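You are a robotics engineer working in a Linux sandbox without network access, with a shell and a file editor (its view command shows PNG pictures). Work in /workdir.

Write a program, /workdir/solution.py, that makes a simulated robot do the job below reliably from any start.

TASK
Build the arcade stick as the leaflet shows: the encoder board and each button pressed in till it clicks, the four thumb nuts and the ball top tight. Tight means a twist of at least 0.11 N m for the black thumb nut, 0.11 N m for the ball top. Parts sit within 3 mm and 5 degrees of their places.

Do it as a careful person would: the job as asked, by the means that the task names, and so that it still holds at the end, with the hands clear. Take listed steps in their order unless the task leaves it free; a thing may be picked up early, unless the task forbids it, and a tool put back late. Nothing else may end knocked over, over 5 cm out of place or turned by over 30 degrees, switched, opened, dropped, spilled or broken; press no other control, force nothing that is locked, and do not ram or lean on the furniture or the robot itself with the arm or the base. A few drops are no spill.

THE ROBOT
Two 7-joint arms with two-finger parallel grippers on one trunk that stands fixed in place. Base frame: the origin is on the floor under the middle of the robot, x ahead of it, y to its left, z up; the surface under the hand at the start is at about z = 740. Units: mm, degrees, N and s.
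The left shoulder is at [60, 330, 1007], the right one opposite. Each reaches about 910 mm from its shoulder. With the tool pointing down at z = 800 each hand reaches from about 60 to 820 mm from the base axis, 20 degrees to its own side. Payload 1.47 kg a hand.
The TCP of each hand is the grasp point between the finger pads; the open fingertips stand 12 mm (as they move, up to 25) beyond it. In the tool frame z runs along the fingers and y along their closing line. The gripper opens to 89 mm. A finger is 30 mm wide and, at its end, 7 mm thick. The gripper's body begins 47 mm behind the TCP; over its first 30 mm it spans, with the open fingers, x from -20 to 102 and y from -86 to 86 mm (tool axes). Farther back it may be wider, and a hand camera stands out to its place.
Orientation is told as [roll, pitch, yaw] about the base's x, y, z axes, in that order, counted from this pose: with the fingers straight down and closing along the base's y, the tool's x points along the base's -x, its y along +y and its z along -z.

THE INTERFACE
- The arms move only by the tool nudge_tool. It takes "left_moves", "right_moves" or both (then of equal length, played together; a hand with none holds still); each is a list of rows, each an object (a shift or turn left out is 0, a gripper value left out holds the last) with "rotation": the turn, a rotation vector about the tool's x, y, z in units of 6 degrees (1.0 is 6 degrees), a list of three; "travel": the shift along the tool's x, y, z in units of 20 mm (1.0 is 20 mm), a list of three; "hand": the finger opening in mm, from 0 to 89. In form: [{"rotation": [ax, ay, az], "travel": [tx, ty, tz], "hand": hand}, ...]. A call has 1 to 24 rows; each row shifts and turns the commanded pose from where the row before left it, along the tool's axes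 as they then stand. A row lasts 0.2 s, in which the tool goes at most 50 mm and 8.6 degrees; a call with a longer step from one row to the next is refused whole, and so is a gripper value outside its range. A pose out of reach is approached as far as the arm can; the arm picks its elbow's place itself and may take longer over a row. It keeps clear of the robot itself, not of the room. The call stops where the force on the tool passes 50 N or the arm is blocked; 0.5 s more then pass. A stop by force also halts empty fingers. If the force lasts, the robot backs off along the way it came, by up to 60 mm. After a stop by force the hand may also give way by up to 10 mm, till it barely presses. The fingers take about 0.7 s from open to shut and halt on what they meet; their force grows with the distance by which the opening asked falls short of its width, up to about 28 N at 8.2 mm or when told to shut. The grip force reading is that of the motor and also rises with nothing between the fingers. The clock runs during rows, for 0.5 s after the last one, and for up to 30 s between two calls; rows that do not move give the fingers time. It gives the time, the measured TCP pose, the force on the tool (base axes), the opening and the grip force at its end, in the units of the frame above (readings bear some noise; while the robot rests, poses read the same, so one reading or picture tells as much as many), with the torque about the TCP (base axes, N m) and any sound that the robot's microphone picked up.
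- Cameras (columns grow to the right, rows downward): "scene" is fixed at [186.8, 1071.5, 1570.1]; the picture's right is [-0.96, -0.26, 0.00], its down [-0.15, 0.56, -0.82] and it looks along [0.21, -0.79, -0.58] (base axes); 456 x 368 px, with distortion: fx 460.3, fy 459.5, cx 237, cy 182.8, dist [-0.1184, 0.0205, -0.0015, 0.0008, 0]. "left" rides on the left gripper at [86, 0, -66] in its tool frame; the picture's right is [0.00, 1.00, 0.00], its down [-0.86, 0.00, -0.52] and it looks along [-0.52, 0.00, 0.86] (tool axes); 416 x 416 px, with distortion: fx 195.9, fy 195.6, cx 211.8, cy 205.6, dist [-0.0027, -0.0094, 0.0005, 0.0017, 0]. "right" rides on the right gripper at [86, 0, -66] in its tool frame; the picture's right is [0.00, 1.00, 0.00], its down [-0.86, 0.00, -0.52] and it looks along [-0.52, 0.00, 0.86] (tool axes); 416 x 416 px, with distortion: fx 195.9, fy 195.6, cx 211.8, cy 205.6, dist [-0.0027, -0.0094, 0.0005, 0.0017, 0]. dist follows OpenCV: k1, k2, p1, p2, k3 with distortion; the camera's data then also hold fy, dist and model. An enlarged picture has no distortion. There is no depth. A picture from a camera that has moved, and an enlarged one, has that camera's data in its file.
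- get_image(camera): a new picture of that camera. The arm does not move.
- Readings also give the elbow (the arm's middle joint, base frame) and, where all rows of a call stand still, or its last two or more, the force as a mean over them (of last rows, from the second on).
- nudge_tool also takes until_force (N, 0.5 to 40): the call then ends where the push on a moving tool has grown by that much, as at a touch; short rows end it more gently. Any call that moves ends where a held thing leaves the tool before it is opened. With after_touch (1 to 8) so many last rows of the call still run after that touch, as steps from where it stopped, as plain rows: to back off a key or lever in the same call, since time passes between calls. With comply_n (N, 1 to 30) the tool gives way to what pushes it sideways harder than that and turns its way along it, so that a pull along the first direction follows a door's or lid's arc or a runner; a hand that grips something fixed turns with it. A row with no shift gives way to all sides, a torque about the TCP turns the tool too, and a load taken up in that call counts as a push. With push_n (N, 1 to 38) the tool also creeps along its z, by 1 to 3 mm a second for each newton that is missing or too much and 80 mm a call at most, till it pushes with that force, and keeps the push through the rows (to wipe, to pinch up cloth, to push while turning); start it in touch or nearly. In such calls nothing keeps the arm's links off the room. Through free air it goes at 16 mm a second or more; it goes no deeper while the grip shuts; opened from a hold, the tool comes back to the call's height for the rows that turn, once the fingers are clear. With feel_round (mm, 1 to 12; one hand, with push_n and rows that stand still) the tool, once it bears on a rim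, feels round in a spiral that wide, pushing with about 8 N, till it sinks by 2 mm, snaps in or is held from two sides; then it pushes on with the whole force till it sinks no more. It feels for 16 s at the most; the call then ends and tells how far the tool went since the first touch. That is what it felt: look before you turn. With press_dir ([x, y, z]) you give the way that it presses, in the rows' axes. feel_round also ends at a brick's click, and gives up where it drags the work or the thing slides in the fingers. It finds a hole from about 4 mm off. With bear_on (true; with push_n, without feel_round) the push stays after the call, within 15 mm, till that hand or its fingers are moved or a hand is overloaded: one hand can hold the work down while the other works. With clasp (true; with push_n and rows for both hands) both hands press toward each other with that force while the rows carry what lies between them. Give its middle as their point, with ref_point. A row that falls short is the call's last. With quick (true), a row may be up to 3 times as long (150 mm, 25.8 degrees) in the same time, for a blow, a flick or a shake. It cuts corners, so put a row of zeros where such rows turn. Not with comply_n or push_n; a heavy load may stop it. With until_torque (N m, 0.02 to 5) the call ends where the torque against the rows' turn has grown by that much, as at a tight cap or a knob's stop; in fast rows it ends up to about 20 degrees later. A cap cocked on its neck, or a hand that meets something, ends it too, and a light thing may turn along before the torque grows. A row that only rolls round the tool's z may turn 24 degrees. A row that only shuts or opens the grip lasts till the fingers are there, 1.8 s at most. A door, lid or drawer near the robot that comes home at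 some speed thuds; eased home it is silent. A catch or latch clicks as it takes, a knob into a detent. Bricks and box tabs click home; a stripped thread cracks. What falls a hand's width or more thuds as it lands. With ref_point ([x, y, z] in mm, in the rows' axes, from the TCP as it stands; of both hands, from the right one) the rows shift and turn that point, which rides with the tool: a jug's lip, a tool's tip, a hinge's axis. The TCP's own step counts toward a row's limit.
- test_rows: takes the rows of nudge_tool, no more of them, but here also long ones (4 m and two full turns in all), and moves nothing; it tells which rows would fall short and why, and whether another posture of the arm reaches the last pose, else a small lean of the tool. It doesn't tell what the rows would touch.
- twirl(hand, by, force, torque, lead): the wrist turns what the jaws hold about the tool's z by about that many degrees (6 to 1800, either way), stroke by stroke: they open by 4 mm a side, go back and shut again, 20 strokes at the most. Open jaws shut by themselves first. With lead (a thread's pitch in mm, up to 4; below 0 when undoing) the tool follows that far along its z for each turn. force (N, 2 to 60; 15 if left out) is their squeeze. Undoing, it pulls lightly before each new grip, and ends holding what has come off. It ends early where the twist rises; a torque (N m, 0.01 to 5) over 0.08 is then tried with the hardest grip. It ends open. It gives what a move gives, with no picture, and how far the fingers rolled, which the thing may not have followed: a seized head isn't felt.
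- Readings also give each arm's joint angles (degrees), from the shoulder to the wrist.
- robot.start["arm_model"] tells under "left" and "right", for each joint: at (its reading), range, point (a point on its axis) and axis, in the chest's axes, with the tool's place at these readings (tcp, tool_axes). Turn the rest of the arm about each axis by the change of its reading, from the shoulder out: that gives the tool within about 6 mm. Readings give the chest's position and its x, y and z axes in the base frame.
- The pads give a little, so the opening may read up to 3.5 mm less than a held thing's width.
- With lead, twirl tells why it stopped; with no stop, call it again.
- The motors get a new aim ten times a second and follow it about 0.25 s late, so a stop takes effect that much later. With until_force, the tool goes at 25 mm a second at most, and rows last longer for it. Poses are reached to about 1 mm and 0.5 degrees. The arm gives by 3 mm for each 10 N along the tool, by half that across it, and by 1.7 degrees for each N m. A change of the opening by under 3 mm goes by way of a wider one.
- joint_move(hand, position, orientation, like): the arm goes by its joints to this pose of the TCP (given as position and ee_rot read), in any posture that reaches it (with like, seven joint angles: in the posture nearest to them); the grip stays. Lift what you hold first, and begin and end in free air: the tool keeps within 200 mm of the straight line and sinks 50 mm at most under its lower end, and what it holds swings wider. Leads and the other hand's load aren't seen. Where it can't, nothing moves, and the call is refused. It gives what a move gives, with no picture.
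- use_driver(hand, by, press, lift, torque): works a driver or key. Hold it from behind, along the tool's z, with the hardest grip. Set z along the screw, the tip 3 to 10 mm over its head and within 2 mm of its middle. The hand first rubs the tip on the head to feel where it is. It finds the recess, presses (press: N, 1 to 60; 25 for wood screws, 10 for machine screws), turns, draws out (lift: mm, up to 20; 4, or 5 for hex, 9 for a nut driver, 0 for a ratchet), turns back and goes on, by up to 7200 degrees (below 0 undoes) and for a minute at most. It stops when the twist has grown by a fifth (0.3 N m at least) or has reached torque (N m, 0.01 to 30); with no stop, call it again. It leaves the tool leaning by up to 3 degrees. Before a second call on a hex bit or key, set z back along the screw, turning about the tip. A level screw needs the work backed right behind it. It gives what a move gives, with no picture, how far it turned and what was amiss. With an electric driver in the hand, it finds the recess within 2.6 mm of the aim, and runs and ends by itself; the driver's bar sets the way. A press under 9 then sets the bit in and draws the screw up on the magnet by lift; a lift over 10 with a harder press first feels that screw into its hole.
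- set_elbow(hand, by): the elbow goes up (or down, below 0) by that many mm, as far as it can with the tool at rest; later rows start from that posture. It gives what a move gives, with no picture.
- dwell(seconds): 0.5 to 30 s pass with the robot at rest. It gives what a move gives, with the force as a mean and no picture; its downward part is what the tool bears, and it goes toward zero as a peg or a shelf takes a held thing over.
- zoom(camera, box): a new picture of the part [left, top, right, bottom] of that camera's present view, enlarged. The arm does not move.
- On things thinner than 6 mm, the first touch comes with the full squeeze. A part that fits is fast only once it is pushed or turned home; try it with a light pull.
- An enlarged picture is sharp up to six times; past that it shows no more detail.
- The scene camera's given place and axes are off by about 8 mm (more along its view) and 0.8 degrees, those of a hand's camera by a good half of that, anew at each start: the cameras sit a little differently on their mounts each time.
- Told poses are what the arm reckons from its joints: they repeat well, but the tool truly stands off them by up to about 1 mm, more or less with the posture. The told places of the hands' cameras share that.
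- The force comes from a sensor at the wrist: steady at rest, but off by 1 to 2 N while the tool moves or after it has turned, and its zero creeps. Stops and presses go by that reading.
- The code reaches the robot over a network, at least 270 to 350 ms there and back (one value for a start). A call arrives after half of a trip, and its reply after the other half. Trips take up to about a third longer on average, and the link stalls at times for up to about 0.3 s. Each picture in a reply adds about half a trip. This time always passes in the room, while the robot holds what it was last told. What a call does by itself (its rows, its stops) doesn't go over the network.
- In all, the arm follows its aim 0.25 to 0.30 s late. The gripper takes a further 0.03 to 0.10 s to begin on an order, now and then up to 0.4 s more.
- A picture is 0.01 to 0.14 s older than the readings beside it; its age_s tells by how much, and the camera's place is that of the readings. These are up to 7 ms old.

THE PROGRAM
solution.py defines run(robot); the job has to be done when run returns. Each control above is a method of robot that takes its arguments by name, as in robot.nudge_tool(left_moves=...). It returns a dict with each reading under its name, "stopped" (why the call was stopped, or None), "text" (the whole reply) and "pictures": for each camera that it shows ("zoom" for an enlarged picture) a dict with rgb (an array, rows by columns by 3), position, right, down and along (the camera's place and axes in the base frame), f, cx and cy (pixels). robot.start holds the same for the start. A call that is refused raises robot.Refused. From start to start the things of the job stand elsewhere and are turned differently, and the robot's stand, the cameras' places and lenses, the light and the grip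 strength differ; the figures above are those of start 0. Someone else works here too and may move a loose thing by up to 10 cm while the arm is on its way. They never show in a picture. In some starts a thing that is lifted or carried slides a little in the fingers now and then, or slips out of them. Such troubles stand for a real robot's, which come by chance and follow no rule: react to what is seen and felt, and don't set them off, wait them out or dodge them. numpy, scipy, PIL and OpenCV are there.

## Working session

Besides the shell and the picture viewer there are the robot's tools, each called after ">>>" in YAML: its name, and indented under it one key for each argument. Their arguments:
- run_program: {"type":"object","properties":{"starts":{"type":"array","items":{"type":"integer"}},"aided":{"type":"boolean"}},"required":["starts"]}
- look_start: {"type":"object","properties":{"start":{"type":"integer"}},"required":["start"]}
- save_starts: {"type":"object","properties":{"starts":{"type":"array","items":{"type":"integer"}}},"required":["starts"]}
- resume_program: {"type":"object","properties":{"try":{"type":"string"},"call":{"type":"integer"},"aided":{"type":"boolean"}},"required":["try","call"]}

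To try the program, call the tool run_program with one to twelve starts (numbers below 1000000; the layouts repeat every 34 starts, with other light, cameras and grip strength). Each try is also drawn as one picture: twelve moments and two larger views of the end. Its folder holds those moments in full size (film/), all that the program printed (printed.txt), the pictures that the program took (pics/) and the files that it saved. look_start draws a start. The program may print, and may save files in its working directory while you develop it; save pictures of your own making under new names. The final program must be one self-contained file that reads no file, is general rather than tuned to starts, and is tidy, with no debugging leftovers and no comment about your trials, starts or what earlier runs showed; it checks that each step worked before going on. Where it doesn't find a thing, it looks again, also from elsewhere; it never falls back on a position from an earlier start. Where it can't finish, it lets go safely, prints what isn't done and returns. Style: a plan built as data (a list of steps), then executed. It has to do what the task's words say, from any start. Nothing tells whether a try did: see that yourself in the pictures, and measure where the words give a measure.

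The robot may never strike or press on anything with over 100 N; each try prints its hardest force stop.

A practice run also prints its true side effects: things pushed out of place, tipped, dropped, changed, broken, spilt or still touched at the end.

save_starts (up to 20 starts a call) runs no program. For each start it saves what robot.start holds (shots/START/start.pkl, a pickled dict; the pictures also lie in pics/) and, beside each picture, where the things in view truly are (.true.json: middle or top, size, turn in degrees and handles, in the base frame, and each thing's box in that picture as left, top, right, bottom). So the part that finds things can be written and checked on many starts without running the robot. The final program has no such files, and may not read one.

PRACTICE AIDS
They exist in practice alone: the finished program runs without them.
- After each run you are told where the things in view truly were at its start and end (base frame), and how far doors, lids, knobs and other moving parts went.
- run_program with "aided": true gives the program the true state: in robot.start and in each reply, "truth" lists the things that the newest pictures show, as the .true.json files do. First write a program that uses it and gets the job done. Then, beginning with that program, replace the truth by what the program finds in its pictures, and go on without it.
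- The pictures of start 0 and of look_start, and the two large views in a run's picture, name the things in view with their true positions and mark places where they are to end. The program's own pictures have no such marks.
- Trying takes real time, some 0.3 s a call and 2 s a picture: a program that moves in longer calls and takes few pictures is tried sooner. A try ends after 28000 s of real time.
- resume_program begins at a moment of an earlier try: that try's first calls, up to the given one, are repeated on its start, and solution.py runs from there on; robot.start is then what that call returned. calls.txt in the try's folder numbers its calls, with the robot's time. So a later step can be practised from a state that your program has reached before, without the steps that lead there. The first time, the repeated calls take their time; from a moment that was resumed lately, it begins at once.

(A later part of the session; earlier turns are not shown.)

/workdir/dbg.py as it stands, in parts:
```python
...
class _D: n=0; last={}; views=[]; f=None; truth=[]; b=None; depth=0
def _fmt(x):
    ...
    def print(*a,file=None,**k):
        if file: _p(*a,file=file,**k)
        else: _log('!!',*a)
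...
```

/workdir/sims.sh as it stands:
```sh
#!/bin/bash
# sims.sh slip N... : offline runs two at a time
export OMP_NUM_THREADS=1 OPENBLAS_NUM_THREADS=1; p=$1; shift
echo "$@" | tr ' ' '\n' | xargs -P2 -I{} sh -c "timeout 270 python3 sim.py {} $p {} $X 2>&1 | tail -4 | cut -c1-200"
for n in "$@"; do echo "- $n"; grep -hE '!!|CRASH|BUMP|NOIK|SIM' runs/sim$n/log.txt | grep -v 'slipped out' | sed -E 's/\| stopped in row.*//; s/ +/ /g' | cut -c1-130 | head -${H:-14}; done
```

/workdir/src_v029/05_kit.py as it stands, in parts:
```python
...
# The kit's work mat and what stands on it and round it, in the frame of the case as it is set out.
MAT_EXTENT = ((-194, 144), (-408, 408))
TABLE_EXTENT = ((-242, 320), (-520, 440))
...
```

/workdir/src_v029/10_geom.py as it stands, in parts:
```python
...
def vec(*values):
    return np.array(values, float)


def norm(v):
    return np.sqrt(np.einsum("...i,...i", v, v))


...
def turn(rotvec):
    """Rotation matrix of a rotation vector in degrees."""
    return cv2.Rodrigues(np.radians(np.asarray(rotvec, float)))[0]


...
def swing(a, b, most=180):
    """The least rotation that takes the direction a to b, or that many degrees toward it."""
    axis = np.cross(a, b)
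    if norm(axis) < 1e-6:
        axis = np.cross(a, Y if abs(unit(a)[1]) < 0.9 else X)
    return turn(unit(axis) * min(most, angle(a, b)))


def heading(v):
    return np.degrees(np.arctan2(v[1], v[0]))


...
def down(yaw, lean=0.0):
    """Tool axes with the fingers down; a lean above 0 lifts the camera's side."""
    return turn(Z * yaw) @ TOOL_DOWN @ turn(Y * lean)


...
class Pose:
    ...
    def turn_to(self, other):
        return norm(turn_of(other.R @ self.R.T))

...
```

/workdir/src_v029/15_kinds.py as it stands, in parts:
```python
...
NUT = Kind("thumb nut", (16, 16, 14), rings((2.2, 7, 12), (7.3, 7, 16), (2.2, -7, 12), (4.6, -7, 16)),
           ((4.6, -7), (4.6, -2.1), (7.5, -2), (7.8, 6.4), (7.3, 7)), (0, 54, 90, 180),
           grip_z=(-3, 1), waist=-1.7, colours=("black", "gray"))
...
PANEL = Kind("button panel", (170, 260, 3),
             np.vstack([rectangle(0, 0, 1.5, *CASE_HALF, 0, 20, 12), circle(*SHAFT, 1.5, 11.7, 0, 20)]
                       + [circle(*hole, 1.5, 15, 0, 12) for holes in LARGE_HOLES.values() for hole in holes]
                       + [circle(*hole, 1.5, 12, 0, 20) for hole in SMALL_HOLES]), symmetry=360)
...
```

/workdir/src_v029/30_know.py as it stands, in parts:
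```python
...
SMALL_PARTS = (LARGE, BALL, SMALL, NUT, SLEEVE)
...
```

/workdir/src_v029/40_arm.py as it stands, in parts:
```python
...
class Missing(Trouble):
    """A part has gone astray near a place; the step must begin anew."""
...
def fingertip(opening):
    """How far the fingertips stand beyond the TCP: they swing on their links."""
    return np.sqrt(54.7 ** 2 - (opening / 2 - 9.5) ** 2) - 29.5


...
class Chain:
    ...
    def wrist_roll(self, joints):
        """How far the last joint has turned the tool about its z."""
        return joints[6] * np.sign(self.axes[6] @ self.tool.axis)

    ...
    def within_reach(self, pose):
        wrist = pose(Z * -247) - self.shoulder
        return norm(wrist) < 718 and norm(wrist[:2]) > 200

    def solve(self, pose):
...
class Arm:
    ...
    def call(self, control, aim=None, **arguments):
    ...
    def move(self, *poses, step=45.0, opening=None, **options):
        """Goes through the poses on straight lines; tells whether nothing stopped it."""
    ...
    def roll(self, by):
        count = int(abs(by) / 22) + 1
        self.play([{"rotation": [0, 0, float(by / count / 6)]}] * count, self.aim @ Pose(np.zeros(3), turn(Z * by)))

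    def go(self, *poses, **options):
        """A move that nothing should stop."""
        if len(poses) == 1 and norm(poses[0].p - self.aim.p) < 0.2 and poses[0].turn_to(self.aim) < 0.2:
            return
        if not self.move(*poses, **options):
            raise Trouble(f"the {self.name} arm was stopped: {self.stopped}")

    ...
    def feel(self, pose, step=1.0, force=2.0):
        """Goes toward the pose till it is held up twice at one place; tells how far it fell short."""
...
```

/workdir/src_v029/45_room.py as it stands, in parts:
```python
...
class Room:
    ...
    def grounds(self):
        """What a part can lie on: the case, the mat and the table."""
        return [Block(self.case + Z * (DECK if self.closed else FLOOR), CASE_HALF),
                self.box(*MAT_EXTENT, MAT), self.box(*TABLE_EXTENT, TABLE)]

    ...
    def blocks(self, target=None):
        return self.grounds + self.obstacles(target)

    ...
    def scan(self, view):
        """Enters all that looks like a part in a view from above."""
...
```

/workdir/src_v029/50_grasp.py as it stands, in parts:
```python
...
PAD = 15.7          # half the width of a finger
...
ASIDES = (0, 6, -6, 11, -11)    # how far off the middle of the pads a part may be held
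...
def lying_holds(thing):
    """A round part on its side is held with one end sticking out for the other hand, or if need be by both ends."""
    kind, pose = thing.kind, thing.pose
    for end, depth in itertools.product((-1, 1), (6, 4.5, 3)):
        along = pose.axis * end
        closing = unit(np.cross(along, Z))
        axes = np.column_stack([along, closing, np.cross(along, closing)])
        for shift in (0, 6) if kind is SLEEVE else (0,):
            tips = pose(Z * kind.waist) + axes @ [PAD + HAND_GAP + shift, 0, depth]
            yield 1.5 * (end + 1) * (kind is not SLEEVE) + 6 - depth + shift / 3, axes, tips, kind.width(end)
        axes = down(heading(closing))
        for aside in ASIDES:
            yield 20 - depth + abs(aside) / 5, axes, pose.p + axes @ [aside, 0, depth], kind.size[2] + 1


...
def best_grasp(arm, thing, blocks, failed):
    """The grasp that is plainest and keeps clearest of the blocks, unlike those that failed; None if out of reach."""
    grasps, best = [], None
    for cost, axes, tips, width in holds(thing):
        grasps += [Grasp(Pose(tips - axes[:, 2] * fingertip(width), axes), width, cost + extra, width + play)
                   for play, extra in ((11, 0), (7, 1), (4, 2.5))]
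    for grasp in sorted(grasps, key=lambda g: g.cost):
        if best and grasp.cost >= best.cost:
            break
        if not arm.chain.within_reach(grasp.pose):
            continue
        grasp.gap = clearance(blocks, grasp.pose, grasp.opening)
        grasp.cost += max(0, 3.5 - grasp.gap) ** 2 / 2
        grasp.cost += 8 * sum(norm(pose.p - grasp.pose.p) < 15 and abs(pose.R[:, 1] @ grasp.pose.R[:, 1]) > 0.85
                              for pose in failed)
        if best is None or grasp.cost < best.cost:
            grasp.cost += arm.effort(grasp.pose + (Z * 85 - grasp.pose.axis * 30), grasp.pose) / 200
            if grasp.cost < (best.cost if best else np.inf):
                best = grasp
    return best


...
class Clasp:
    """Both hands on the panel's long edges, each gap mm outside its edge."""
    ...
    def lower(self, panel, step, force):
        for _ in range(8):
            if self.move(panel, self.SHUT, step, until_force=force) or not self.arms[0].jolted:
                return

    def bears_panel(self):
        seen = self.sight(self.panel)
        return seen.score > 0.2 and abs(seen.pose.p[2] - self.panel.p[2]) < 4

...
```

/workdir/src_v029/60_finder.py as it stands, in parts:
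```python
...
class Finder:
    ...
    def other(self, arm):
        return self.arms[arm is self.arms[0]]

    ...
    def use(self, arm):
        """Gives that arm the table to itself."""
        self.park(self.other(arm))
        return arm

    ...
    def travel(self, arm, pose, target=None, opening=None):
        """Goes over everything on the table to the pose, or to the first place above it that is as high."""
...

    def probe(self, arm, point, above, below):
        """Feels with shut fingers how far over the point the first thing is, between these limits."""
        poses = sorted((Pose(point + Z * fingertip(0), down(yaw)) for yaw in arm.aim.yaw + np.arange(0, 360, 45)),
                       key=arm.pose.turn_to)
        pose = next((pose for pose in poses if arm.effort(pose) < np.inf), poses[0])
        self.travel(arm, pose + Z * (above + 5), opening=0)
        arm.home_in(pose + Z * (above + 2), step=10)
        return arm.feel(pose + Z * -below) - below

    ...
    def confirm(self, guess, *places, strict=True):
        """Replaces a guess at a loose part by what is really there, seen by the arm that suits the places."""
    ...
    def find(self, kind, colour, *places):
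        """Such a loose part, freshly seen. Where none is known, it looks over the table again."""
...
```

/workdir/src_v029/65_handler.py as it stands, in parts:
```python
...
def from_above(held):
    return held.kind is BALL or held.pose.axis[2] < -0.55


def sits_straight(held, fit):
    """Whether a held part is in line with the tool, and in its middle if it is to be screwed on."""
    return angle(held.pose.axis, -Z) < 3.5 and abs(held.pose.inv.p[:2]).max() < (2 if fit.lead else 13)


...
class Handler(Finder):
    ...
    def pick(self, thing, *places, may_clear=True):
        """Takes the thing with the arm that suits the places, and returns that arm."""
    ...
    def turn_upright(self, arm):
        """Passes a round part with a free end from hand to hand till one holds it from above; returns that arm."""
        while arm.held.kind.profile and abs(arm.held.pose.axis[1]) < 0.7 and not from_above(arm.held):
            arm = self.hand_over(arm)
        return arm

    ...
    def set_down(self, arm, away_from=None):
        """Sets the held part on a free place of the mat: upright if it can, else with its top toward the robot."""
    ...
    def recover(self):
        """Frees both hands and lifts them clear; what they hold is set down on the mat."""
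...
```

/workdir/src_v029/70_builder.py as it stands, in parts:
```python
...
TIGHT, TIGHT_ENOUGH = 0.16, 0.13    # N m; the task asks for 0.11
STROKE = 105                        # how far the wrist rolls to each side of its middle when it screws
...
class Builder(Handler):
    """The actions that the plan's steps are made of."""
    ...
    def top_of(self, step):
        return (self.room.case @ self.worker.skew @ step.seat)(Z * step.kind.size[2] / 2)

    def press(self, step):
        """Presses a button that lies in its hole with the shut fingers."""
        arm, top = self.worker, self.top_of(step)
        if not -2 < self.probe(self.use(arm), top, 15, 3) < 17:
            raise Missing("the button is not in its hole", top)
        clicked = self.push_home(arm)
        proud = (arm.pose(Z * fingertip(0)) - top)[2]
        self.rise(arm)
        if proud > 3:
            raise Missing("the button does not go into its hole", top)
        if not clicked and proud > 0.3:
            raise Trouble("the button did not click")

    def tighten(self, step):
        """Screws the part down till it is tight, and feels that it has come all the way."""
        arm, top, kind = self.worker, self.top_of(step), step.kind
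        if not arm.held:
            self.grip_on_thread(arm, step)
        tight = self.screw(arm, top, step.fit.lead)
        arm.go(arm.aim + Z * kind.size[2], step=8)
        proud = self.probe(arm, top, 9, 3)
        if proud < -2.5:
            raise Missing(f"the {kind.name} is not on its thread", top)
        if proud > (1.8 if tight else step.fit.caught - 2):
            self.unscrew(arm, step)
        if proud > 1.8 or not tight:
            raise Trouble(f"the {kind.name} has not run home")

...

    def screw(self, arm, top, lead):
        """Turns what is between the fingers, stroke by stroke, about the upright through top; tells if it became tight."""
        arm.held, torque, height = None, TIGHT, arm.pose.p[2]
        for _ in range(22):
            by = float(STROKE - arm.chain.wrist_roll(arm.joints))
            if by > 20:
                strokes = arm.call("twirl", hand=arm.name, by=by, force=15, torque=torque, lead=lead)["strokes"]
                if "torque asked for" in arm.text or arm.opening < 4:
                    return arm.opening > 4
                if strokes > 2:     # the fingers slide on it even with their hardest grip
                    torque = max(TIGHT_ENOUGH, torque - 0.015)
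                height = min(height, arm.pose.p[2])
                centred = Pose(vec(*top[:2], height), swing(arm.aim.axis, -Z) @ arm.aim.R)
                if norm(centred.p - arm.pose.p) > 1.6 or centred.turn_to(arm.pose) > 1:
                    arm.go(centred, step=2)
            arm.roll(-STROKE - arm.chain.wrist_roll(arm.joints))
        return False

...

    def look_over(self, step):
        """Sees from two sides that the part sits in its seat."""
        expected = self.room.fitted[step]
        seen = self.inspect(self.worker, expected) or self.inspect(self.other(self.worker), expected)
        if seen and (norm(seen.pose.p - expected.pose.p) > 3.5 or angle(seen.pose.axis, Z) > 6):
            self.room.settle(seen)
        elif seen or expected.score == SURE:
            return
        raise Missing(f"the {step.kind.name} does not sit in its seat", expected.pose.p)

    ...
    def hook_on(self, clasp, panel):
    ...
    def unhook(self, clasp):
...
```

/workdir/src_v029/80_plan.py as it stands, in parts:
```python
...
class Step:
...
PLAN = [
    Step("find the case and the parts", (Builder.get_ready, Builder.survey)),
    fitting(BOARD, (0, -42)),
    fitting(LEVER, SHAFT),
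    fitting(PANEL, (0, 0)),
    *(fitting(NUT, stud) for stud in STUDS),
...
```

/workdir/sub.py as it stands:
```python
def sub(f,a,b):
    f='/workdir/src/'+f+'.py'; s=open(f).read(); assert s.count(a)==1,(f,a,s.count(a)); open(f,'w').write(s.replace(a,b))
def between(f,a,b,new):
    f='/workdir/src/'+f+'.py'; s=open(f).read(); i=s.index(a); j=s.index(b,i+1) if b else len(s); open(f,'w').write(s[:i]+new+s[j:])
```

```bash
cd /workdir; cat > e.py <<'E'
from sub import *
sub('05_kit','((-194, 144), (-408, 408))','((-196, 146), (-410, 410))')
sub('50_grasp','''or if need be by both ends."""''','''or if need be by its middle."""''')
sub('50_grasp','''        axes = down(heading(closing))
        for aside in ASIDES:
            yield 20 - depth + abs(aside) / 5, axes, pose.p + axes @ [aside, 0, depth], kind.size[2] + 1
''','''        spans = (closing, kind.size[2] + 1), (along, kind.size[0])
        for (way, width), aside, lean in itertools.product(spans, ASIDES, (0, 12, -12)):
            axes = down(heading(way), lean)
            yield 20 - depth + abs(aside) / 5 + abs(lean) / 4, axes, pose.p + axes @ [aside, 0, depth], width
''')
sub('50_grasp','''        grasp.cost += 8 * sum(norm(pose.p - grasp.pose.p) < 15 and abs(pose.R[:, 1] @ grasp.pose.R[:, 1]) > 0.85
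                              for pose in failed)
''','''        for pose in failed:
            apart = norm(pose.p - grasp.pose.p)
            grasp.cost += 8 * (apart < 15 and abs(pose.R[:, 1] @ grasp.pose.R[:, 1]) > 0.85)
            grasp.cost += 20 * (apart < 4 and pose.turn_to(grasp.pose) < 6)
''')
sub('65_handler','''def sits_straight(held, fit):''','''def has_free_end(held):
    axis = np.abs(held.pose.axis)
    return bool(held.kind.profile) and (axis[2] > 0.7 or (axis[0] > 0.7 and held.pose.p[0] < 2.5 - PAD))


def sits_straight(held, fit):''')
sub('65_handler','while arm.held.kind.profile and abs(arm.held.pose.axis[1]) < 0.7 and not from_above(arm.held):','while has_free_end(arm.held) and not from_above(arm.held):')
sub('40_arm','''        wrist = pose(Z * -247) - self.shoulder
        return norm(wrist) < 718 and norm(wrist[:2]) > 200
''','''        own, other = pose(Z * -247) - [self.shoulder, self.shoulder * [1, -1, 1]]
        return norm(own) < 718 and norm(own[:2]) > 200 and norm(other[:2]) > 152
''')
sub('60_finder','def probe(self, arm, point, above, below):','def probe(self, arm, point, above, below=4):')
import re
s=open('src/70_builder.py').read()
s,n=re.subn(r'(probe\(.*, \d+), 3\)',r'\1)',s); print(n)
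open('src/70_builder.py','w').write(s)
sub('70_builder','''        tight = self.screw(arm, top, step.fit.lead)''','''        tight = self.screw(arm, step)''')
between('70_builder','    def screw(self, arm, top, lead):','    def look_over(','''    def screw(self, arm, step):
        """Turns the part between the fingers stroke by stroke, keeping the hand on its axis; tells if it became tight."""
        arm.held, torque, height, hub = None, TIGHT, arm.pose.p[2], self.hub_of(step)
        for _ in range(22):
            by = float(STROKE - arm.chain.wrist_roll(arm.joints))
            if by > 20:
                strokes = arm.call("twirl", hand=arm.name, by=by, force=15, torque=torque, lead=step.fit.lead)["strokes"]
                if "torque asked for" in arm.text or arm.opening < 4:
                    return arm.opening > 4
                if strokes > 2:     # the fingers slide on it even with their hardest grip
                    torque = max(TIGHT_ENOUGH, torque - 0.015)
                height = max(hub[2] + 1, height - step.fit.lead * by / 360)
                centred = Pose(vec(*hub[:2], height), swing(arm.aim.axis, -Z) @ arm.aim.R)
                if norm(centred.p - arm.pose.p) > 1.6 or centred.turn_to(arm.pose) > 1:
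                    arm.go(centred, step=2)
            arm.roll(-STROKE - arm.chain.wrist_roll(arm.joints))
        return False

    def grip_on_thread(self, arm, step):
        kind, top = step.kind, self.top_of(step)
        proud = self.probe(self.use(arm), top, 12)
        if not -2.5 < proud < step.fit.entry + 2:
            raise Missing(f"the {kind.name} is not on its thread", top)
        pose = Pose(self.hub_of(step) + Z * proud, down(heading(top - arm.chain.shoulder) + 180))
        self.travel(arm, pose + Z * (kind.size[2] + 5), opening=kind.width(1) + 9)
        arm.feel(pose, step=3, force=3)

''')
sub('70_builder','''    def press(self, step):''','''    def hub_of(self, step):
        """Where the TCP is when the fingers have the best hold on the seated part."""
        kind = step.kind
        return self.top_of(step) + Z * (kind.grip_z[0] - kind.size[2] / 2 + fingertip(kind.width(1)))

    def press(self, step):''')
E
python3 e.py; grep -n "probe(" src/*.py | cut -c1-150
cat > x_pan.py <<'E'

def _F(b): return np.array([_D.last[a.name+'_wrist_force'] for a in b.arms])
def _pan(b,step):
    b.scan(-120,235,350); b.scan(115,235,350)
    seat=b.room.case@Pose(Z*1.5)
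    todo=[(-3,8),(-5,8),(-3,4),(-4,8),(-3,8),(-5,8),(-6.5,8),(-3,4),(-4,8),(-5,8),(-3,8),(-5,4)]
    while todo:
        panel,over=b.find(PANEL,''),seat+Z*62
        lifted = Pose(vec(*panel.pose.p[:2], over.p[2]), turn(Z * panel.pose.yaw))
        c=Clasp(b.arms,panel.pose,[panel.pose, lifted, *between(lifted, over, 100, 30), seat],b.room.blocks(panel))
        try:
            Clasp.SHUT=5.0; b.hook_on(c,panel); f0=_F(b); start=c.panel
            while todo:
                Clasp.SHUT,sp=todo.pop(0)
                c.go(start,c.SHUT,1); f1=_F(b)-f0; s1=c.span
                c.go(start+Z*10,c.SHUT,2); f2=_F(b)-f0; s2=c.span
                ok=c.move(start+Z*52,c.SHUT,sp); f3=_F(b)-f0
                print('PAN',c.SHUT,sp,ok,'Fy',f1[:,1].round(1),f2[:,1].round(1),f3[:,1].round(1),'Fz',f2[:,2].sum().round(1),f3[:,2].sum().round(1),'span',round(s1,1),round(s2,1),round(c.span,1),'o',[a.opening for a in b.arms],'j3',b.arms[1].joints[2])
                if not ok and not c.bears_panel(): print('PAN DROPPED'); break
                c.lower(start,4,6); c.go(start,3,1)
        except Trouble as e: print('PAN',e)
        finally: b.unhook(c)
    Clasp.SHUT=-3
def _nuts(b,step):
    b.scan(-120,-55,350); b.scan(115,-335,350); b.scan(-120,-335,350)
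    for g in sorted([t for t in b.room.loose if t.kind in SMALL_PARTS and t.score>.45 and t.lies and b.room.grounds[1].aside(t.pose.p)>0],key=lambda t:t.kind is not NUT)[:2]:
        t=b.confirm(g) if g in b.room.loose else None
        for k in range(5):
            if not t or t.pose.axis[2]>.8: break
            try: b.set_down(b.turn_upright(b.pick(t))); t=b.confirm(b.room.loose[-1])
            except Trouble as e: print('NUT',e); b.recover(); t=b.confirm(t)
        print('NUT end',_fmt(t))
ATTEMPTS=1
PLAN[:]=[Step('ready',(Builder.get_ready,)),Step('pan',(_pan,)),Step('nuts',(_nuts,))]
E
X=x_pan.py H=20 ./sims.sh 0 26 21
```

```text
5
src/60_finder.py:119:        rim = self.probe(arm, case([2 - CASE_HALF[0], 30 * arm.side, 0]) - bias, 8, 8)
src/60_finder.py:125:    def probe(self, arm, point, above, below=4):
src/70_builder.py:99:        if not -2 < self.probe(self.use(arm), top, 15) < 17:
src/70_builder.py:116:        proud = self.probe(arm, top, 9)
src/70_builder.py:157:        proud = self.probe(self.use(arm), top, 12)
src/70_builder.py:182:        if not self.attempt or self.probe(self.worker, self.room.case(PANEL_ENDS[0]), 13) < -2.5:
src/70_builder.py:255:            proud = self.probe(self.worker, point, 13)
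21 65s sim 508s unseated: ['lever unit', 'button panel', 'shaft sleeve', 'dust washer', 'encoder board', 'thumb nut', 'thumb nut', 'thumb nut', 'thumb nut', 'large button', 'large button', 'large butt
26 68s sim 546s unseated: ['lever unit', 'button panel', 'shaft sleeve', 'dust washer', 'encoder board', 'thumb nut', 'thumb nut', 'thumb nut', 'thumb nut', 'large button', 'large button', 'large butt
- 26
66 106s !! PAN -3 8 True Fy [0. 0.] [0. 0.] [0. 0.] Fz 0.0 0.0 span 143.1 143.1 143.1 o [33.517236276976, 33.517236276976] j3 0.0
69 114s nudge_tool BUMP 
71 118s !! PAN -5 8 True Fy [0. 0.] [0. 0.] [0. 0.] Fz 0.0 0.0 span 139.1 139.1 139.1 o [33.517236276976, 33.517236276976] j3 0.0
76 131s !! PAN -3 4 True Fy [0. 0.] [0. 0.] [0. 0.] Fz 0.0 0.0 span 143.1 143.1 143.1 o [33.517236276976, 33.517236276976] j3 0.0
79 139s nudge_tool BUMP 
82 140s !! PAN the hands were stopped with the panel: stopped in row 5: the held thing left the tool
184 304s !! PAN -3 8 True Fy [0. 0.] [0. 0.] [0. 0.] Fz 0.0 0.0 span 143.1 143.1 143.1 o [33.517236276976, 33.517236276976] j3 0.0
187 310s nudge_tool BUMP 
193 319s !! PAN -5 8 True Fy [0. 0.] [0. 0.] [0. 0.] Fz 0.0 0.0 span 139.1 139.1 139.1 o [33.517236276976, 33.517236276976] j3 0.0
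198 332s !! PAN -6.5 8 True Fy [0. 0.] [0. 0.] [0. 0.] Fz 0.0 0.0 span 136.1 136.1 136.1 o [33.517236276976, 33.517236276976] j3 0
205 346s !! PAN -3 4 True Fy [0. 0.] [0. 0.] [0. 0.] Fz 0.0 0.0 span 143.1 143.1 143.1 o [33.517236276976, 33.517236276976] j3 0.0
210 357s !! PAN -4 8 True Fy [0. 0.] [0. 0.] [0. 0.] Fz 0.0 0.0 span 141.1 141.1 141.1 o [33.517236276976, 33.517236276976] j3 0.0
212 363s nudge_tool BUMP 
215 369s !! PAN -5 8 True Fy [0. 0.] [0. 0.] [0. 0.] Fz 0.0 0.0 span 139.1 139.1 139.1 o [33.517236276976, 33.517236276976] j3 0.0
224 382s !! PAN -3 8 True Fy [0. 0.] [0. 0.] [0. 0.] Fz 0.0 0.0 span 143.1 143.1 143.1 o [33.517236276976, 33.517236276976] j3 0.0
226 387s nudge_tool BUMP 
229 395s !! PAN -5 4 True Fy [0. 0.] [0. 0.] [0. 0.] Fz 0.0 0.0 span 139.1 139.1 139.1 o [33.517236276976, 33.517236276976] j3 0.0
231 401s nudge_tool BUMP 
308 542s !! NUT end <black thumb [503.9 -86.9 758. ] t0 1.00>
310 546s !! the arcade stick is built
- 21
66 106s !! PAN -3 8 False Fy [0. 0.] [0. 0.] [0. 0.] Fz 0.0 0.0 span 143.1 143.1 143.1 o [33.517236276976, 33.517236276976] j3 0.0
72 114s nudge_tool BUMP 
74 118s !! PAN -5 8 True Fy [0. 0.] [0. 0.] [0. 0.] Fz 0.0 0.0 span 139.1 139.1 139.1 o [33.517236276976, 33.517236276976] j3 0.0
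79 129s !! PAN -3 4 False Fy [0. 0.] [0. 0.] [0. 0.] Fz 0.0 0.0 span 143.1 143.1 143.1 o [33.517236276976, 33.517236276976] j3 0.0
81 129s !! PAN DROPPED
183 292s !! PAN -4 8 True Fy [0. 0.] [0. 0.] [0. 0.] Fz 0.0 0.0 span 141.1 141.1 141.1 o [33.517236276976, 33.517236276976] j3 0.0
185 298s nudge_tool BUMP 
188 303s !! PAN -3 8 False Fy [0. 0.] [0. 0.] [0. 0.] Fz 0.0 0.0 span 143.1 143.1 143.1 o [33.517236276976, 33.517236276976] j3 0.
198 317s !! PAN -5 8 True Fy [0. 0.] [0. 0.] [0. 0.] Fz 0.0 0.0 span 139.1 139.1 139.1 o [33.517236276976, 33.517236276976] j3 0.0
203 329s !! PAN -6.5 8 True Fy [0. 0.] [0. 0.] [0. 0.] Fz 0.0 0.0 span 136.1 136.1 136.1 o [33.517236276976, 33.517236276976] j3 0
205 335s nudge_tool BUMP 
211 344s !! PAN -3 4 True Fy [0. 0.] [0. 0.] [0. 0.] Fz 0.0 0.0 span 143.1 143.1 143.1 o [33.517236276976, 33.517236276976] j3 0.0
216 355s !! PAN -4 8 True Fy [0. 0.] [0. 0.] [0. 0.] Fz 0.0 0.0 span 141.1 141.1 141.1 o [33.517236276976, 33.517236276976] j3 0.0
218 361s nudge_tool BUMP 
221 367s !! PAN -5 8 True Fy [0. 0.] [0. 0.] [0. 0.] Fz 0.0 0.0 span 139.1 139.1 139.1 o [33.517236276976, 33.517236276976] j3 0.0
223 373s nudge_tool BUMP 
226 379s !! PAN -3 8 True Fy [0. 0.] [0. 0.] [0. 0.] Fz 0.0 0.0 span 143.1 143.1 143.1 o [33.517236276976, 33.517236276976] j3 0.0
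231 392s !! PAN -5 4 True Fy [0. 0.] [0. 0.] [0. 0.] Fz 0.0 0.0 span 139.1 139.1 139.1 o [33.517236276976, 33.517236276976] j3 0.0
233 398s nudge_tool BUMP 
291 504s !! NUT end <black thumb [ 408. -166.9 758. ] t0 1.00>
```

```bash
cd /workdir; ./build.sh x_pan.py dbg.py; tail -5 solution.py | cut -c1-100; cat build.sh
```

```text
        _log('=====',step.title,f'cpu {_t.process_time():.0f}'); return pf(b,step)
    G['perform']=perf
    try: _run(P())
    except Exception: _log('CRASH',_tb.format_exc()); _p('CRASH',_tb.format_exc()[-300:])
    _log(f'end cpu {_t.process_time():.0f}')
#!/bin/bash
# usage: build.sh [extra files]  -> solution.py
cd /workdir; cat src/[0-9]*.py "$@" > solution.py; python3 -m py_compile solution.py
```

>>> run_program:
  starts: [57,91,47,60,94,55]
  aided: true

```text
start 57: the program ran to its end; ended at 374 s after 167 calls; force stops 0; side effects: none; picture: runs/030_start57/film.png
truly, at the start (base frame, mm): lever unit middle [531.0, -31.0, 797.0], turned 98.0 degrees; button panel middle [408.0, 445.0, 774.0], turned 0.0 degrees; shaft sleeve middle [279.0, -167.0, 767.0], turned -128.0 degrees; dust washer middle [286.0, 45.0, 764.0], turned -90.0 degrees; encoder board middle [599.0, -185.0, 754.0], turned -52.0 degrees; black thumb nut middle [313.0, 179.0, 758.0], turned -11.0 degrees; black thumb nut middle [287.0, 146.0, 758.0], turned 149.0 degrees; black thumb nut middle [461.0, 335.0, 758.0], turned 176.0 degrees; black thumb nut middle [250.0, 298.0, 758.0], turned -66.0 degrees; large button middle [326.0, -39.0, 764.0], turned 78.0 degrees; large button middle [386.0, -61.0, 764.0], turned 138.0 degrees; large button middle [458.0, -30.0, 764.0], turned -90.0 degrees; large button middle [507.0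, -211.0, 764.0], turned -116.0 degrees; large button middle [265.0, -100.0, 764.0], turned 71.0 degrees; large button middle [339.0, -125.0, 764.0], turned 21.0 degrees; large button middle [260.0, -9.0, 764.0], turned 173.0 degrees
truly, at the end (base frame, mm): lever unit middle [531.0, -31.0, 797.0], turned 98.0 degrees; button panel middle [408.0, 447.0, 774.0], turned 0.0 degrees; shaft sleeve middle [279.0, -167.0, 767.0], turned -128.0 degrees; dust washer middle [286.0, 45.0, 764.0], turned -90.0 degrees; encoder board middle [599.0, -185.0, 754.0], turned -52.0 degrees; black thumb nut middle [320.0, 269.0, 758.0], turned 4.0 degrees; black thumb nut middle [287.0, 146.0, 758.0], turned 149.0 degrees; black thumb nut middle [461.0, 335.0, 758.0], turned 176.0 degrees; black thumb nut middle [250.0, 298.0, 758.0], turned -66.0 degrees; large button middle [326.0, -39.0, 764.0], turned 78.0 degrees; large button middle [386.0, -61.0, 764.0], turned 138.0 degrees; large button middle [458.0, -30.0, 764.0], turned -90.0 degrees; large button middle [507.0, -211.0, 764.0], turned -116.0 degrees; large button middle [265.0, -100.0, 764.0], turned 71.0 degrees; large button middle [339.0, -125.0, 764.0], turned 21.0 degrees; large button middle [260.0, -9.0, 764.0], turned 173.0 degrees

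start 91: the program ran to its end; ended at 351 s after 162 calls; force stops 0; side effects: none; picture: runs/030_start91/film.png
truly, at the start (base frame, mm): lever unit middle [531.0, -31.0, 797.0], turned 98.0 degrees; button panel middle [408.0, 445.0, 774.0], turned 0.0 degrees; shaft sleeve middle [279.0, -167.0, 767.0], turned -128.0 degrees; dust washer middle [286.0, 45.0, 764.0], turned -90.0 degrees; encoder board middle [599.0, -185.0, 754.0], turned -52.0 degrees; black thumb nut middle [313.0, 179.0, 758.0], turned -11.0 degrees; black thumb nut middle [287.0, 146.0, 758.0], turned 150.0 degrees; black thumb nut middle [461.0, 335.0, 758.0], turned 177.0 degrees; black thumb nut middle [250.0, 298.0, 758.0], turned -65.0 degrees; large button middle [326.0, -39.0, 764.0], turned 78.0 degrees; large button middle [386.0, -61.0, 764.0], turned 138.0 degrees; large button middle [458.0, -30.0, 764.0], turned -90.0 degrees; large button middle [507.0, -211.0, 764.0], turned -116.0 degrees; large button middle [265.0, -100.0, 764.0], turned 71.0 degrees; large button middle [339.0, -125.0, 764.0], turned 22.0 degrees; large button middle [260.0, -9.0, 764.0], turned 173.0 degrees
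truly, at the end (base frame, mm): lever unit middle [531.0, -31.0, 797.0], turned 98.0 degrees; button panel middle [408.0, 438.0, 774.0], turned 1.0 degrees; shaft sleeve middle [279.0, -167.0, 767.0], turned -128.0 degrees; dust washer middle [286.0, 45.0, 764.0], turned -90.0 degrees; encoder board middle [599.0, -185.0, 754.0], turned -52.0 degrees; black thumb nut middle [313.0, 179.0, 758.0], turned -11.0 degrees; black thumb nut middle [287.0, 146.0, 758.0], turned 150.0 degrees; black thumb nut middle [461.0, 335.0, 758.0], turned 177.0 degrees; black thumb nut middle [250.0, 298.0, 758.0], turned -65.0 degrees; large button middle [326.0, -39.0, 764.0], turned 78.0 degrees; large button middle [386.0, -61.0, 764.0], turned 138.0 degrees; large button middle [458.0, -30.0, 764.0], turned -90.0 degrees; large button middle [507.0, -211.0, 764.0], turned -116.0 degrees; large button middle [265.0, -100.0, 764.0], turned 71.0 degrees; large button middle [339.0, -125.0, 764.0], turned 22.0 degrees; large button middle [260.0, -9.0, 764.0], turned 173.0 degrees

start 47: the program ran to its end; ended at 354 s after 162 calls; force stops 0; side effects: none; picture: runs/030_start47/film.png
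truly, at the start (base frame, mm): lever unit middle [527.0, -18.0, 797.0], turned 81.0 degrees; button panel middle [408.0, 445.0, 774.0], turned 0.0 degrees; shaft sleeve middle [321.0, 337.0, 767.0], turned -1.0 degrees; dust washer middle [286.0, 45.0, 764.0], turned -90.0 degrees; encoder board middle [264.0, -44.0, 759.0], turned 86.0 degrees; black thumb nut middle [223.0, 69.0, 747.0], turned -35.0 degrees; black thumb nut middle [294.0, 94.0, 758.0], turned -179.0 degrees; black thumb nut middle [245.0, 409.0, 758.0], turned -36.0 degrees; black thumb nut middle [315.0, 199.0, 758.0], turned -139.0 degrees; large button middle [323.0, -22.0, 764.0], turned 60.0 degrees; large button middle [254.0, -241.0, 764.0], turned 91.0 degrees; large button middle [601.0, -193.0, 755.0], turned -55.0 degrees; large button middle [459.0, -141.0, 764.0], turned -116.0 degrees; large button middle [522.0, -126.0, 764.0], turned 83.0 degrees; large button middle [399.0, -130.0, 764.0], turned -144.0 degrees; large button middle [600.0, -113.0, 753.0], turned 59.0 degrees
truly, at the end (base frame, mm): lever unit middle [527.0, -18.0, 797.0], turned 81.0 degrees; button panel middle [405.0, 447.0, 774.0], turned 0.0 degrees; shaft sleeve middle [321.0, 337.0, 767.0], turned -1.0 degrees; dust washer middle [286.0, 45.0, 764.0], turned -90.0 degrees; encoder board middle [264.0, -44.0, 759.0], turned 86.0 degrees; black thumb nut middle [223.0, 69.0, 747.0], turned -35.0 degrees; black thumb nut middle [294.0, 94.0, 758.0], turned -179.0 degrees; black thumb nut middle [245.0, 409.0, 758.0], turned -36.0 degrees; black thumb nut middle [315.0, 199.0, 758.0], turned -139.0 degrees; large button middle [323.0, -22.0, 764.0], turned 60.0 degrees; large button middle [254.0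, -241.0, 764.0], turned 91.0 degrees; large button middle [601.0, -193.0, 755.0], turned -55.0 degrees; large button middle [459.0, -141.0, 764.0], turned -116.0 degrees; large button middle [522.0, -126.0, 764.0], turned 83.0 degrees; large button middle [399.0, -130.0, 764.0], turned -144.0 degrees; large button middle [600.0, -113.0, 753.0], turned 59.0 degrees

start 60: the program ran to its end; ended at 566 s after 258 calls; force stops 0; side effects: none; picture: runs/030_start60/film.png
truly, at the start (base frame, mm): lever unit middle [551.0, -161.0, 797.0], turned 24.0 degrees; button panel middle [408.0, 395.0, 774.0], turned 0.0 degrees; shaft sleeve middle [252.0, 109.0, 767.0], turned 28.0 degrees; dust washer middle [286.0, -5.0, 764.0], turned -90.0 degrees; encoder board middle [449.0, -299.0, 754.0], turned -62.0 degrees; black thumb nut middle [251.0, 68.0, 758.0], turned -133.0 degrees; black thumb nut middle [203.0, 314.0, 748.0], turned -66.0 degrees; black thumb nut middle [546.0, 132.0, 758.0], turned -66.0 degrees; black thumb nut middle [483.0, 267.0, 758.0], turned -91.0 degrees; large button middle [421.0, -85.0, 764.0], turned -114.0 degrees; large button middle [516.0, -330.0, 753.0], turned 179.0 degrees; large button middle [440.0, -156.0, 764.0], turned -93.0 degrees; large button middle [624.0, -163.0, 753.0], turned 98.0 degrees; large button middle [311.0, -121.0, 764.0], turned 30.0 degrees; large button middle [272.0, -62.0, 764.0], turned -163.0 degrees; large button middle [361.0, -298.0, 764.0], turned 117.0 degrees
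truly, at the end (base frame, mm): lever unit middle [551.0, -161.0, 797.0], turned 24.0 degrees; button panel middle [411.0, 403.0, 774.0], turned 0.0 degrees; shaft sleeve middle [252.0, 109.0, 767.0], turned 28.0 degrees; dust washer middle [286.0, -5.0, 764.0], turned -90.0 degrees; encoder board middle [449.0, -300.0, 754.0], turned -62.0 degrees; black thumb nut middle [251.0, 68.0, 758.0], turned -133.0 degrees; black thumb nut middle [505.0, -86.0, 758.0], turned -163.0 degrees; black thumb nut middle [546.0, 132.0, 758.0], turned -66.0 degrees; black thumb nut middle [483.0, 267.0, 758.0], turned -91.0 degrees; large button middle [421.0, -85.0, 764.0], turned -114.0 degrees; large button middle [516.0, -330.0, 753.0], turned 179.0 degrees; large button middle [440.0, -156.0, 764.0], turned -93.0 degrees; large button middle [624.0, -163.0, 753.0], turned 98.0 degrees; large button middle [311.0, -121.0, 764.0], turned 30.0 degrees; large button middle [272.0, -62.0, 764.0], turned -163.0 degrees; large button middle [361.0, -298.0, 764.0], turned 117.0 degrees

start 94: the program ran to its end; ended at 364 s after 147 calls; force stops 0; side effects: none; picture: runs/030_start94/film.png
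truly, at the start (base frame, mm): lever unit middle [551.0, -161.0, 797.0], turned 24.0 degrees; button panel middle [408.0, 395.0, 774.0], turned 0.0 degrees; shaft sleeve middle [252.0, 109.0, 767.0], turned 28.0 degrees; dust washer middle [286.0, -5.0, 764.0], turned -90.0 degrees; encoder board middle [449.0, -299.0, 754.0], turned -62.0 degrees; black thumb nut middle [251.0, 68.0, 758.0], turned -133.0 degrees; black thumb nut middle [203.0, 314.0, 748.0], turned -66.0 degrees; black thumb nut middle [546.0, 132.0, 758.0], turned -66.0 degrees; black thumb nut middle [483.0, 267.0, 758.0], turned -91.0 degrees; large button middle [421.0, -85.0, 764.0], turned -114.0 degrees; large button middle [516.0, -330.0, 753.0], turned 179.0 degrees; large button middle [440.0, -156.0, 764.0], turned -93.0 degrees; large button middle [624.0, -163.0, 753.0], turned 98.0 degrees; large button middle [311.0, -121.0, 764.0], turned 30.0 degrees; large button middle [272.0, -62.0, 764.0], turned -163.0 degrees; large button middle [361.0, -298.0, 764.0], turned 117.0 degrees
truly, at the end (base frame, mm): lever unit middle [551.0, -161.0, 797.0], turned 24.0 degrees; button panel middle [416.0, 401.0, 774.0], turned 0.0 degrees; shaft sleeve middle [252.0, 109.0, 767.0], turned 28.0 degrees; dust washer middle [286.0, -5.0, 764.0], turned -90.0 degrees; encoder board middle [449.0, -300.0, 754.0], turned -62.0 degrees; black thumb nut middle [251.0, 68.0, 758.0], turned -133.0 degrees; black thumb nut middle [203.0, 314.0, 748.0], turned -66.0 degrees; black thumb nut middle [546.0, 132.0, 758.0], turned -66.0 degrees; black thumb nut middle [483.0, 267.0, 758.0], turned -91.0 degrees; large button middle [421.0, -85.0, 764.0], turned -114.0 degrees; large button middle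 [516.0, -330.0, 753.0], turned 179.0 degrees; large button middle [440.0, -156.0, 764.0], turned -93.0 degrees; large button middle [624.0, -163.0, 753.0], turned 98.0 degrees; large button middle [311.0, -121.0, 764.0], turned 30.0 degrees; large button middle [272.0, -62.0, 764.0], turned -163.0 degrees; large button middle [361.0, -298.0, 764.0], turned 117.0 degrees

start 55: the program ran to its end; ended at 364 s after 170 calls; force stops 0; side effects: none; picture: runs/030_start55/film.png
truly, at the start (base frame, mm): lever unit middle [524.0, -122.0, 797.0], turned 10.0 degrees; button panel middle [408.0, 395.0, 774.0], turned 0.0 degrees; shaft sleeve middle [369.0, -50.0, 767.0], turned -28.0 degrees; dust washer middle [286.0, -5.0, 764.0], turned -90.0 degrees; encoder board middle [342.0, -220.0, 759.0], turned -24.0 degrees; black thumb nut middle [222.0, 304.0, 748.0], turned -86.0 degrees; black thumb nut middle [253.0, 242.0, 758.0], turned -49.0 degrees; black thumb nut middle [343.0, -135.0, 758.0], turned 38.0 degrees; black thumb nut middle [223.0, 57.0, 747.0], turned -54.0 degrees; large button middle [452.0, -67.0, 764.0], turned -86.0 degrees; large button middle [391.0, -95.0, 764.0], turned -101.0 degrees; large button middle [621.0, -268.0, 753.0], turned 104.0 degrees; large button middle [383.0, -328.0, 753.0], turned -15.0 degrees; large button middle [251.0, -243.0, 764.0], turned -17.0 degrees; large button middle [560.0, -27.0, 764.0], turned -10.0 degrees; large button middle [614.0, -181.0, 753.0], turned -126.0 degrees
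truly, at the end (base frame, mm): lever unit middle [524.0, -122.0, 797.0], turned 10.0 degrees; button panel middle [404.0, 395.0, 774.0], turned -1.0 degrees; shaft sleeve middle [369.0, -50.0, 767.0], turned -28.0 degrees; dust washer middle [286.0, -5.0, 764.0], turned -90.0 degrees; encoder board middle [342.0, -220.0, 759.0], turned -24.0 degrees; black thumb nut middle [222.0, 304.0, 748.0], turned -86.0 degrees; black thumb nut middle [253.0, 242.0, 758.0], turned -49.0 degrees; black thumb nut middle [343.0, -135.0, 758.0], turned 38.0 degrees; black thumb nut middle [223.0, 57.0, 747.0], turned -54.0 degrees; large button middle [452.0, -67.0, 764.0], turned -86.0 degrees; large button middle [391.0, -95.0, 764.0], turned -101.0 degrees; large button middle [621.0, -268.0, 753.0], turned 104.0 degrees; large button middle [383.0, -328.0, 753.0], turned -15.0 degrees; large button middle [251.0, -243.0, 764.0], turned -17.0 degrees; large button middle [560.0, -27.0, 764.0], turned -10.0 degrees; large button middle [614.0, -181.0, 753.0], turned -126.0 degrees
```

```bash
cd /workdir; for s in 57 91 47 60 94 55; do echo "# $s"; grep -E "PAN|NUT|CRASH" runs/030_start$s/log.txt | sed -E 's/^[0-9]+ [0-9]+s !! (PAN )?//; s/ +/ /g; s/\[ /[/g; s/ o \[.*j3/ j3/; s/True/T/; s/Fy \[[^]]*\]/Fy/' | cut -c1-110; done
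```

```text
# 57
-3 8 False Fy [4.9 -5.2] [2.1 -3.1] Fz -3.3 -3.5 span 151.4 151.8 154.1 j3 3.9
-5 8 T Fy [8.5 -8.9] [8.5 -8.5] Fz -3.2 -2.9 span 151.6 152.0 151.9 j3 4.6
-3 4 T Fy [5. -4.9] [5.2 -5.3] Fz -3.1 -3.0 span 152.6 152.7 152.6 j3 5.9
-4 8 T Fy [5.5 -5.4] [5.9 -5.8] Fz -3.0 -3.1 span 152.5 152.6 152.4 j3 4.8
-3 8 T Fy [4.5 -4.2] [4.1 -4.3] Fz -3.1 -3.1 span 153.6 153.8 153.5 j3 6.1
-5 8 T Fy [6.2 -5.9] [6.3 -6.2] Fz -3.0 -2.8 span 153.0 152.9 152.9 j3 4.9
-6.5 8 T Fy [11.7 -12.1] [12.4 -12.6] Fz -3.1 -3.4 span 152.4 152.2 151.6 j3 6.1
-3 4 T Fy [4.8 -4.9] [5.3 -4.9] Fz -2.7 -2.8 span 152.4 152.5 152.9 j3 7.5
-4 8 T Fy [5.1 -5.2] [5.2 -5.1] Fz -2.9 -3.2 span 152.3 152.4 152.2 j3 6.1
-5 8 T Fy [6.3 -6.7] [6.8 -7.2] Fz -3.0 -3.3 span 151.9 151.9 151.7 j3 7.3
-3 8 T Fy [3.7 -3.7] [3.9 -3.7] Fz -3.3 -3.0 span 153.9 153.3 153.2 j3 5.9
-5 4 T Fy [5.2 -5.7] [5.9 -6.2] Fz -2.8 -3.0 span 152.7 152.7 152.6 j3 6.9
NUT end None
NUT end None
# 91
-3 8 T Fy [4.5 -4.5] [5.2 -5.3] Fz -3.2 -3.4 span 152.0 152.3 152.4 j3 4.6
-5 8 T Fy [7.7 -7.4] [8.8 -8.5] Fz -2.6 -2.6 span 151.6 151.6 151.5 j3 3.2
-3 4 False Fy [5.1 -4.7] [2.1 -1.8] Fz -1.4 -2.0 span 151.7 152.2 153.4 j3 4.5
-4 8 T Fy [6.4 -6. ] [6.8 -6.3] Fz -2.2 -2.8 span 152.0 152.0 152.0 j3 5.1
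-3 8 T Fy [5.3 -5.2] [5.8 -5.1] Fz -2.2 -2.4 span 152.8 152.8 152.5 j3 6.3
-5 8 False Fy [7.3 -7.2] [2.2 -2.5] Fz -2.4 -4.4 span 151.6 151.8 154.0 j3 5.1
-6.5 8 T Fy [11.3 -11. ] [11.3 -11.1] Fz -2.8 -3.0 span 150.8 151.5 151.0 j3 5.7
-3 4 T Fy [4. -3.3] [5.4 -4.8] Fz -2.6 -2.6 span 152.1 152.3 151.8 j3 7.1
-4 8 T Fy [6.4 -5.7] [6.6 -6.6] Fz -2.2 -2.0 span 151.8 152.1 151.9 j3 8.4
-5 8 T Fy [0.2 0.9] [0.2 0.1] Fz 1.9 0.3 span 145.0 141.8 142.5 j3 9.7
-3 8 T Fy [0. 0.8] [0.2 0.2] Fz 1.9 0.5 span 148.9 147.5 148.9 j3 10.9
-5 4 T Fy [-0.1 0.7] [0. 0.2] Fz 1.5 0.6 span 146.1 142.4 143.5 j3 11.8
NUT end None
NUT end None
# 47
-3 8 False Fy [5.2 -5.2] [2.9 -3. ] Fz -3.5 -2.0 span 152.4 152.5 153.4 j3 4.1
-5 8 T Fy [8.3 -8.2] [8. -7.7] Fz -3.1 -3.1 span 151.3 151.0 151.0 j3 4.9
-3 4 T Fy [6.8 -6.7] [6.5 -6.4] Fz -3.0 -2.5 span 152.3 152.6 152.3 j3 6.4
-4 8 T Fy [6.4 -6.4] [5.9 -5.8] Fz -2.8 -3.5 span 152.3 152.1 152.3 j3 7.4
-3 8 T Fy [5. -5.] [5.2 -5.2] Fz -3.3 -3.4 span 153.5 152.9 152.8 j3 6.0
-5 8 T Fy [6.7 -6.6] [6.6 -6.1] Fz -3.2 -3.1 span 152.4 152.3 152.1 j3 7.1
-6.5 8 T Fy [11.2 -11.2] [11.1 -10.8] Fz -3.3 -3.4 span 151.7 151.1 150.7 j3 8.3
-3 4 T Fy [4.1 -4. ] [5. -4.6] Fz -3.4 -3.5 span 152.8 152.6 152.6 j3 9.5
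-4 8 T Fy [4.5 -5.3] [5. -5.2] Fz -3.5 -2.7 span 152.0 152.4 152.3 j3 8.0
-5 8 T Fy [8.3 -8.1] [8.9 -8.8] Fz -3.3 -3.4 span 152.1 151.2 151.2 j3 8.9
-3 8 T Fy [4. -3.7] [3.8 -3.8] Fz -3.5 -3.7 span 152.7 152.7 152.5 j3 10.1
-5 4 T Fy [6.4 -6.6] [5.9 -5.6] Fz -3.3 -2.8 span 152.1 151.9 151.7 j3 10.9
NUT end None
NUT end None
# 60
-3 8 T Fy [5.1 -5.3] [5.4 -5.3] Fz -3.6 -3.9 span 151.9 152.0 151.8 j3 3.5
-5 8 T Fy [7. -6.9] [6.9 -7.1] Fz -3.5 -3.3 span 151.3 151.4 151.2 j3 3.2
-3 4 T Fy [5.3 -5.9] [6.7 -6.9] Fz -3.5 -3.1 span 151.0 151.3 151.3 j3 4.3
-4 8 T Fy [6.8 -6.8] [6.5 -6.7] Fz -3.8 -3.1 span 151.7 151.6 151.4 j3 6.5
-3 8 T Fy [4.3 -4.7] [4.5 -4.9] Fz -3.2 -3.0 span 152.2 151.9 152.0 j3 7.8
-5 8 T Fy [7.2 -7.7] [7.5 -7.8] Fz -3.5 -3.7 span 151.4 151.0 151.2 j3 7.3
-6.5 8 T Fy [-0.8 0. ] [-0.2 -0.3] Fz 0.8 -1.0 span 142.1 139.0 139.3 j3 8.8
-3 4 T Fy [-1. 0.2] [-0.1 0.1] Fz 0.9 -0.3 span 147.6 145.9 145.8 j3 10.3
-4 8 T Fy [-0.6 -0.3] [-0.4 0. ] Fz 0.9 -0.8 span 149.6 144.2 145.0 j3 11.5
-5 8 T Fy [-0.7 0.1] [-0.1 0.1] Fz 2.2 -0.6 span 148.1 142.8 143.3 j3 12.7
-3 8 T Fy [-0.3 0.2] [-0.1 0.1] Fz 2.9 -0.3 span 150.0 147.7 148.4 j3 13.9
-5 4 T Fy [-0.5 -0.4] [-0.1 -0.3] Fz 2.0 -0.3 span 147.7 141.8 142.1 j3 14.9
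NUT the right arm finds no clear way
NUT end <gray thumb [503.7 -85.6 757.4] t0 1.00>
NUT end None
# 94
-3 8 T Fy [5. -5.3] [5.8 -6. ] Fz -2.6 -3.0 span 151.9 152.2 152.3 j3 3.1
-5 8 T Fy [7.1 -7.1] [8.2 -7.5] Fz -1.7 -1.4 span 151.5 151.4 151.3 j3 2.5
-3 4 T Fy [-0.3 -0.5] [0.2 -0.1] Fz 2.7 0.4 span 150.4 146.7 145.3 j3 4.0
-4 8 T Fy [-0.7 -0.3] [0.2 -0.1] Fz 2.6 1.0 span 149.3 143.9 144.7 j3 3.6
-3 8 T Fy [-0.5 -0.3] [-0.2 -0.1] Fz 1.4 0.6 span 151.5 147.8 148.6 j3 5.1
-5 8 T Fy [0.5 -1.2] [0.8 -0.3] Fz 3.3 0.7 span 149.0 143.8 143.5 j3 6.5
-6.5 8 T Fy [-0.3 0.1] [0.2 0.4] Fz 2.6 0.4 span 146.4 140.7 141.0 j3 7.9
-3 4 T Fy [-0.8 -0.2] [-0.1 -0.3] Fz 1.7 0.7 span 150.7 147.6 147.7 j3 9.3
-4 8 T Fy [0. -0.3] [0.3 0.3] Fz 3.3 0.8 span 149.6 145.5 144.4 j3 10.5
-5 8 T Fy [-0.8 0. ] [-0.2 0.2] Fz 2.8 0.6 span 147.8 142.1 142.1 j3 11.7
-3 8 T Fy [-0.5 -0.4] [0. 0.] Fz 2.6 1.0 span 150.8 147.4 148.2 j3 13.0
-5 4 T Fy [-0.2 -0.2] [0.3 -0.2] Fz 2.3 0.5 span 149.3 143.4 143.1 j3 14.0
NUT end None
# 55
-3 8 T Fy [4.8 -5.2] [5.2 -5.3] Fz -3.0 -3.2 span 151.5 152.2 152.1 j3 3.5
-5 8 T Fy [8. -8.7] [8.6 -9.1] Fz -2.5 -2.8 span 151.1 151.4 151.6 j3 3.0
-3 4 T Fy [3.8 -4.2] [4.3 -4.9] Fz -2.9 -2.7 span 152.3 152.1 152.4 j3 4.6
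-4 8 T Fy [7.9 -8.4] [8.6 -8.5] Fz -3.0 -2.7 span 151.7 152.3 152.0 j3 6.1
-3 8 T Fy [4.9 -5.8] [4.9 -5.4] Fz -2.9 -3.4 span 152.5 152.0 152.4 j3 5.4
-5 8 T Fy [9.2 -9.5] [8.9 -9.6] Fz -2.7 -2.9 span 151.4 151.4 151.6 j3 6.7
-6.5 8 T Fy [10.2 -10.2] [10.3 -10.8] Fz -2.0 -2.4 span 150.7 151.0 151.0 j3 6.5
-3 4 T Fy [4.7 -5. ] [5.1 -5.3] Fz -2.9 -3.1 span 152.3 151.9 152.2 j3 8.1
-4 8 T Fy [6.4 -6.7] [6. -6.1] Fz -2.6 -2.8 span 151.7 152.0 152.1 j3 7.2
-5 8 T Fy [7.9 -8.6] [7.9 -8.9] Fz -2.6 -2.7 span 150.9 151.5 151.1 j3 8.5
-3 8 T Fy [4.4 -4.9] [5.4 -5.6] Fz -3.1 -2.7 span 152.0 152.1 152.2 j3 9.8
-5 4 T Fy [8.3 -8.9] [9.6 -10.1] Fz -2.6 -2.6 span 150.8 151.1 150.8 j3 10.8
NUT end None
NUT end None
```

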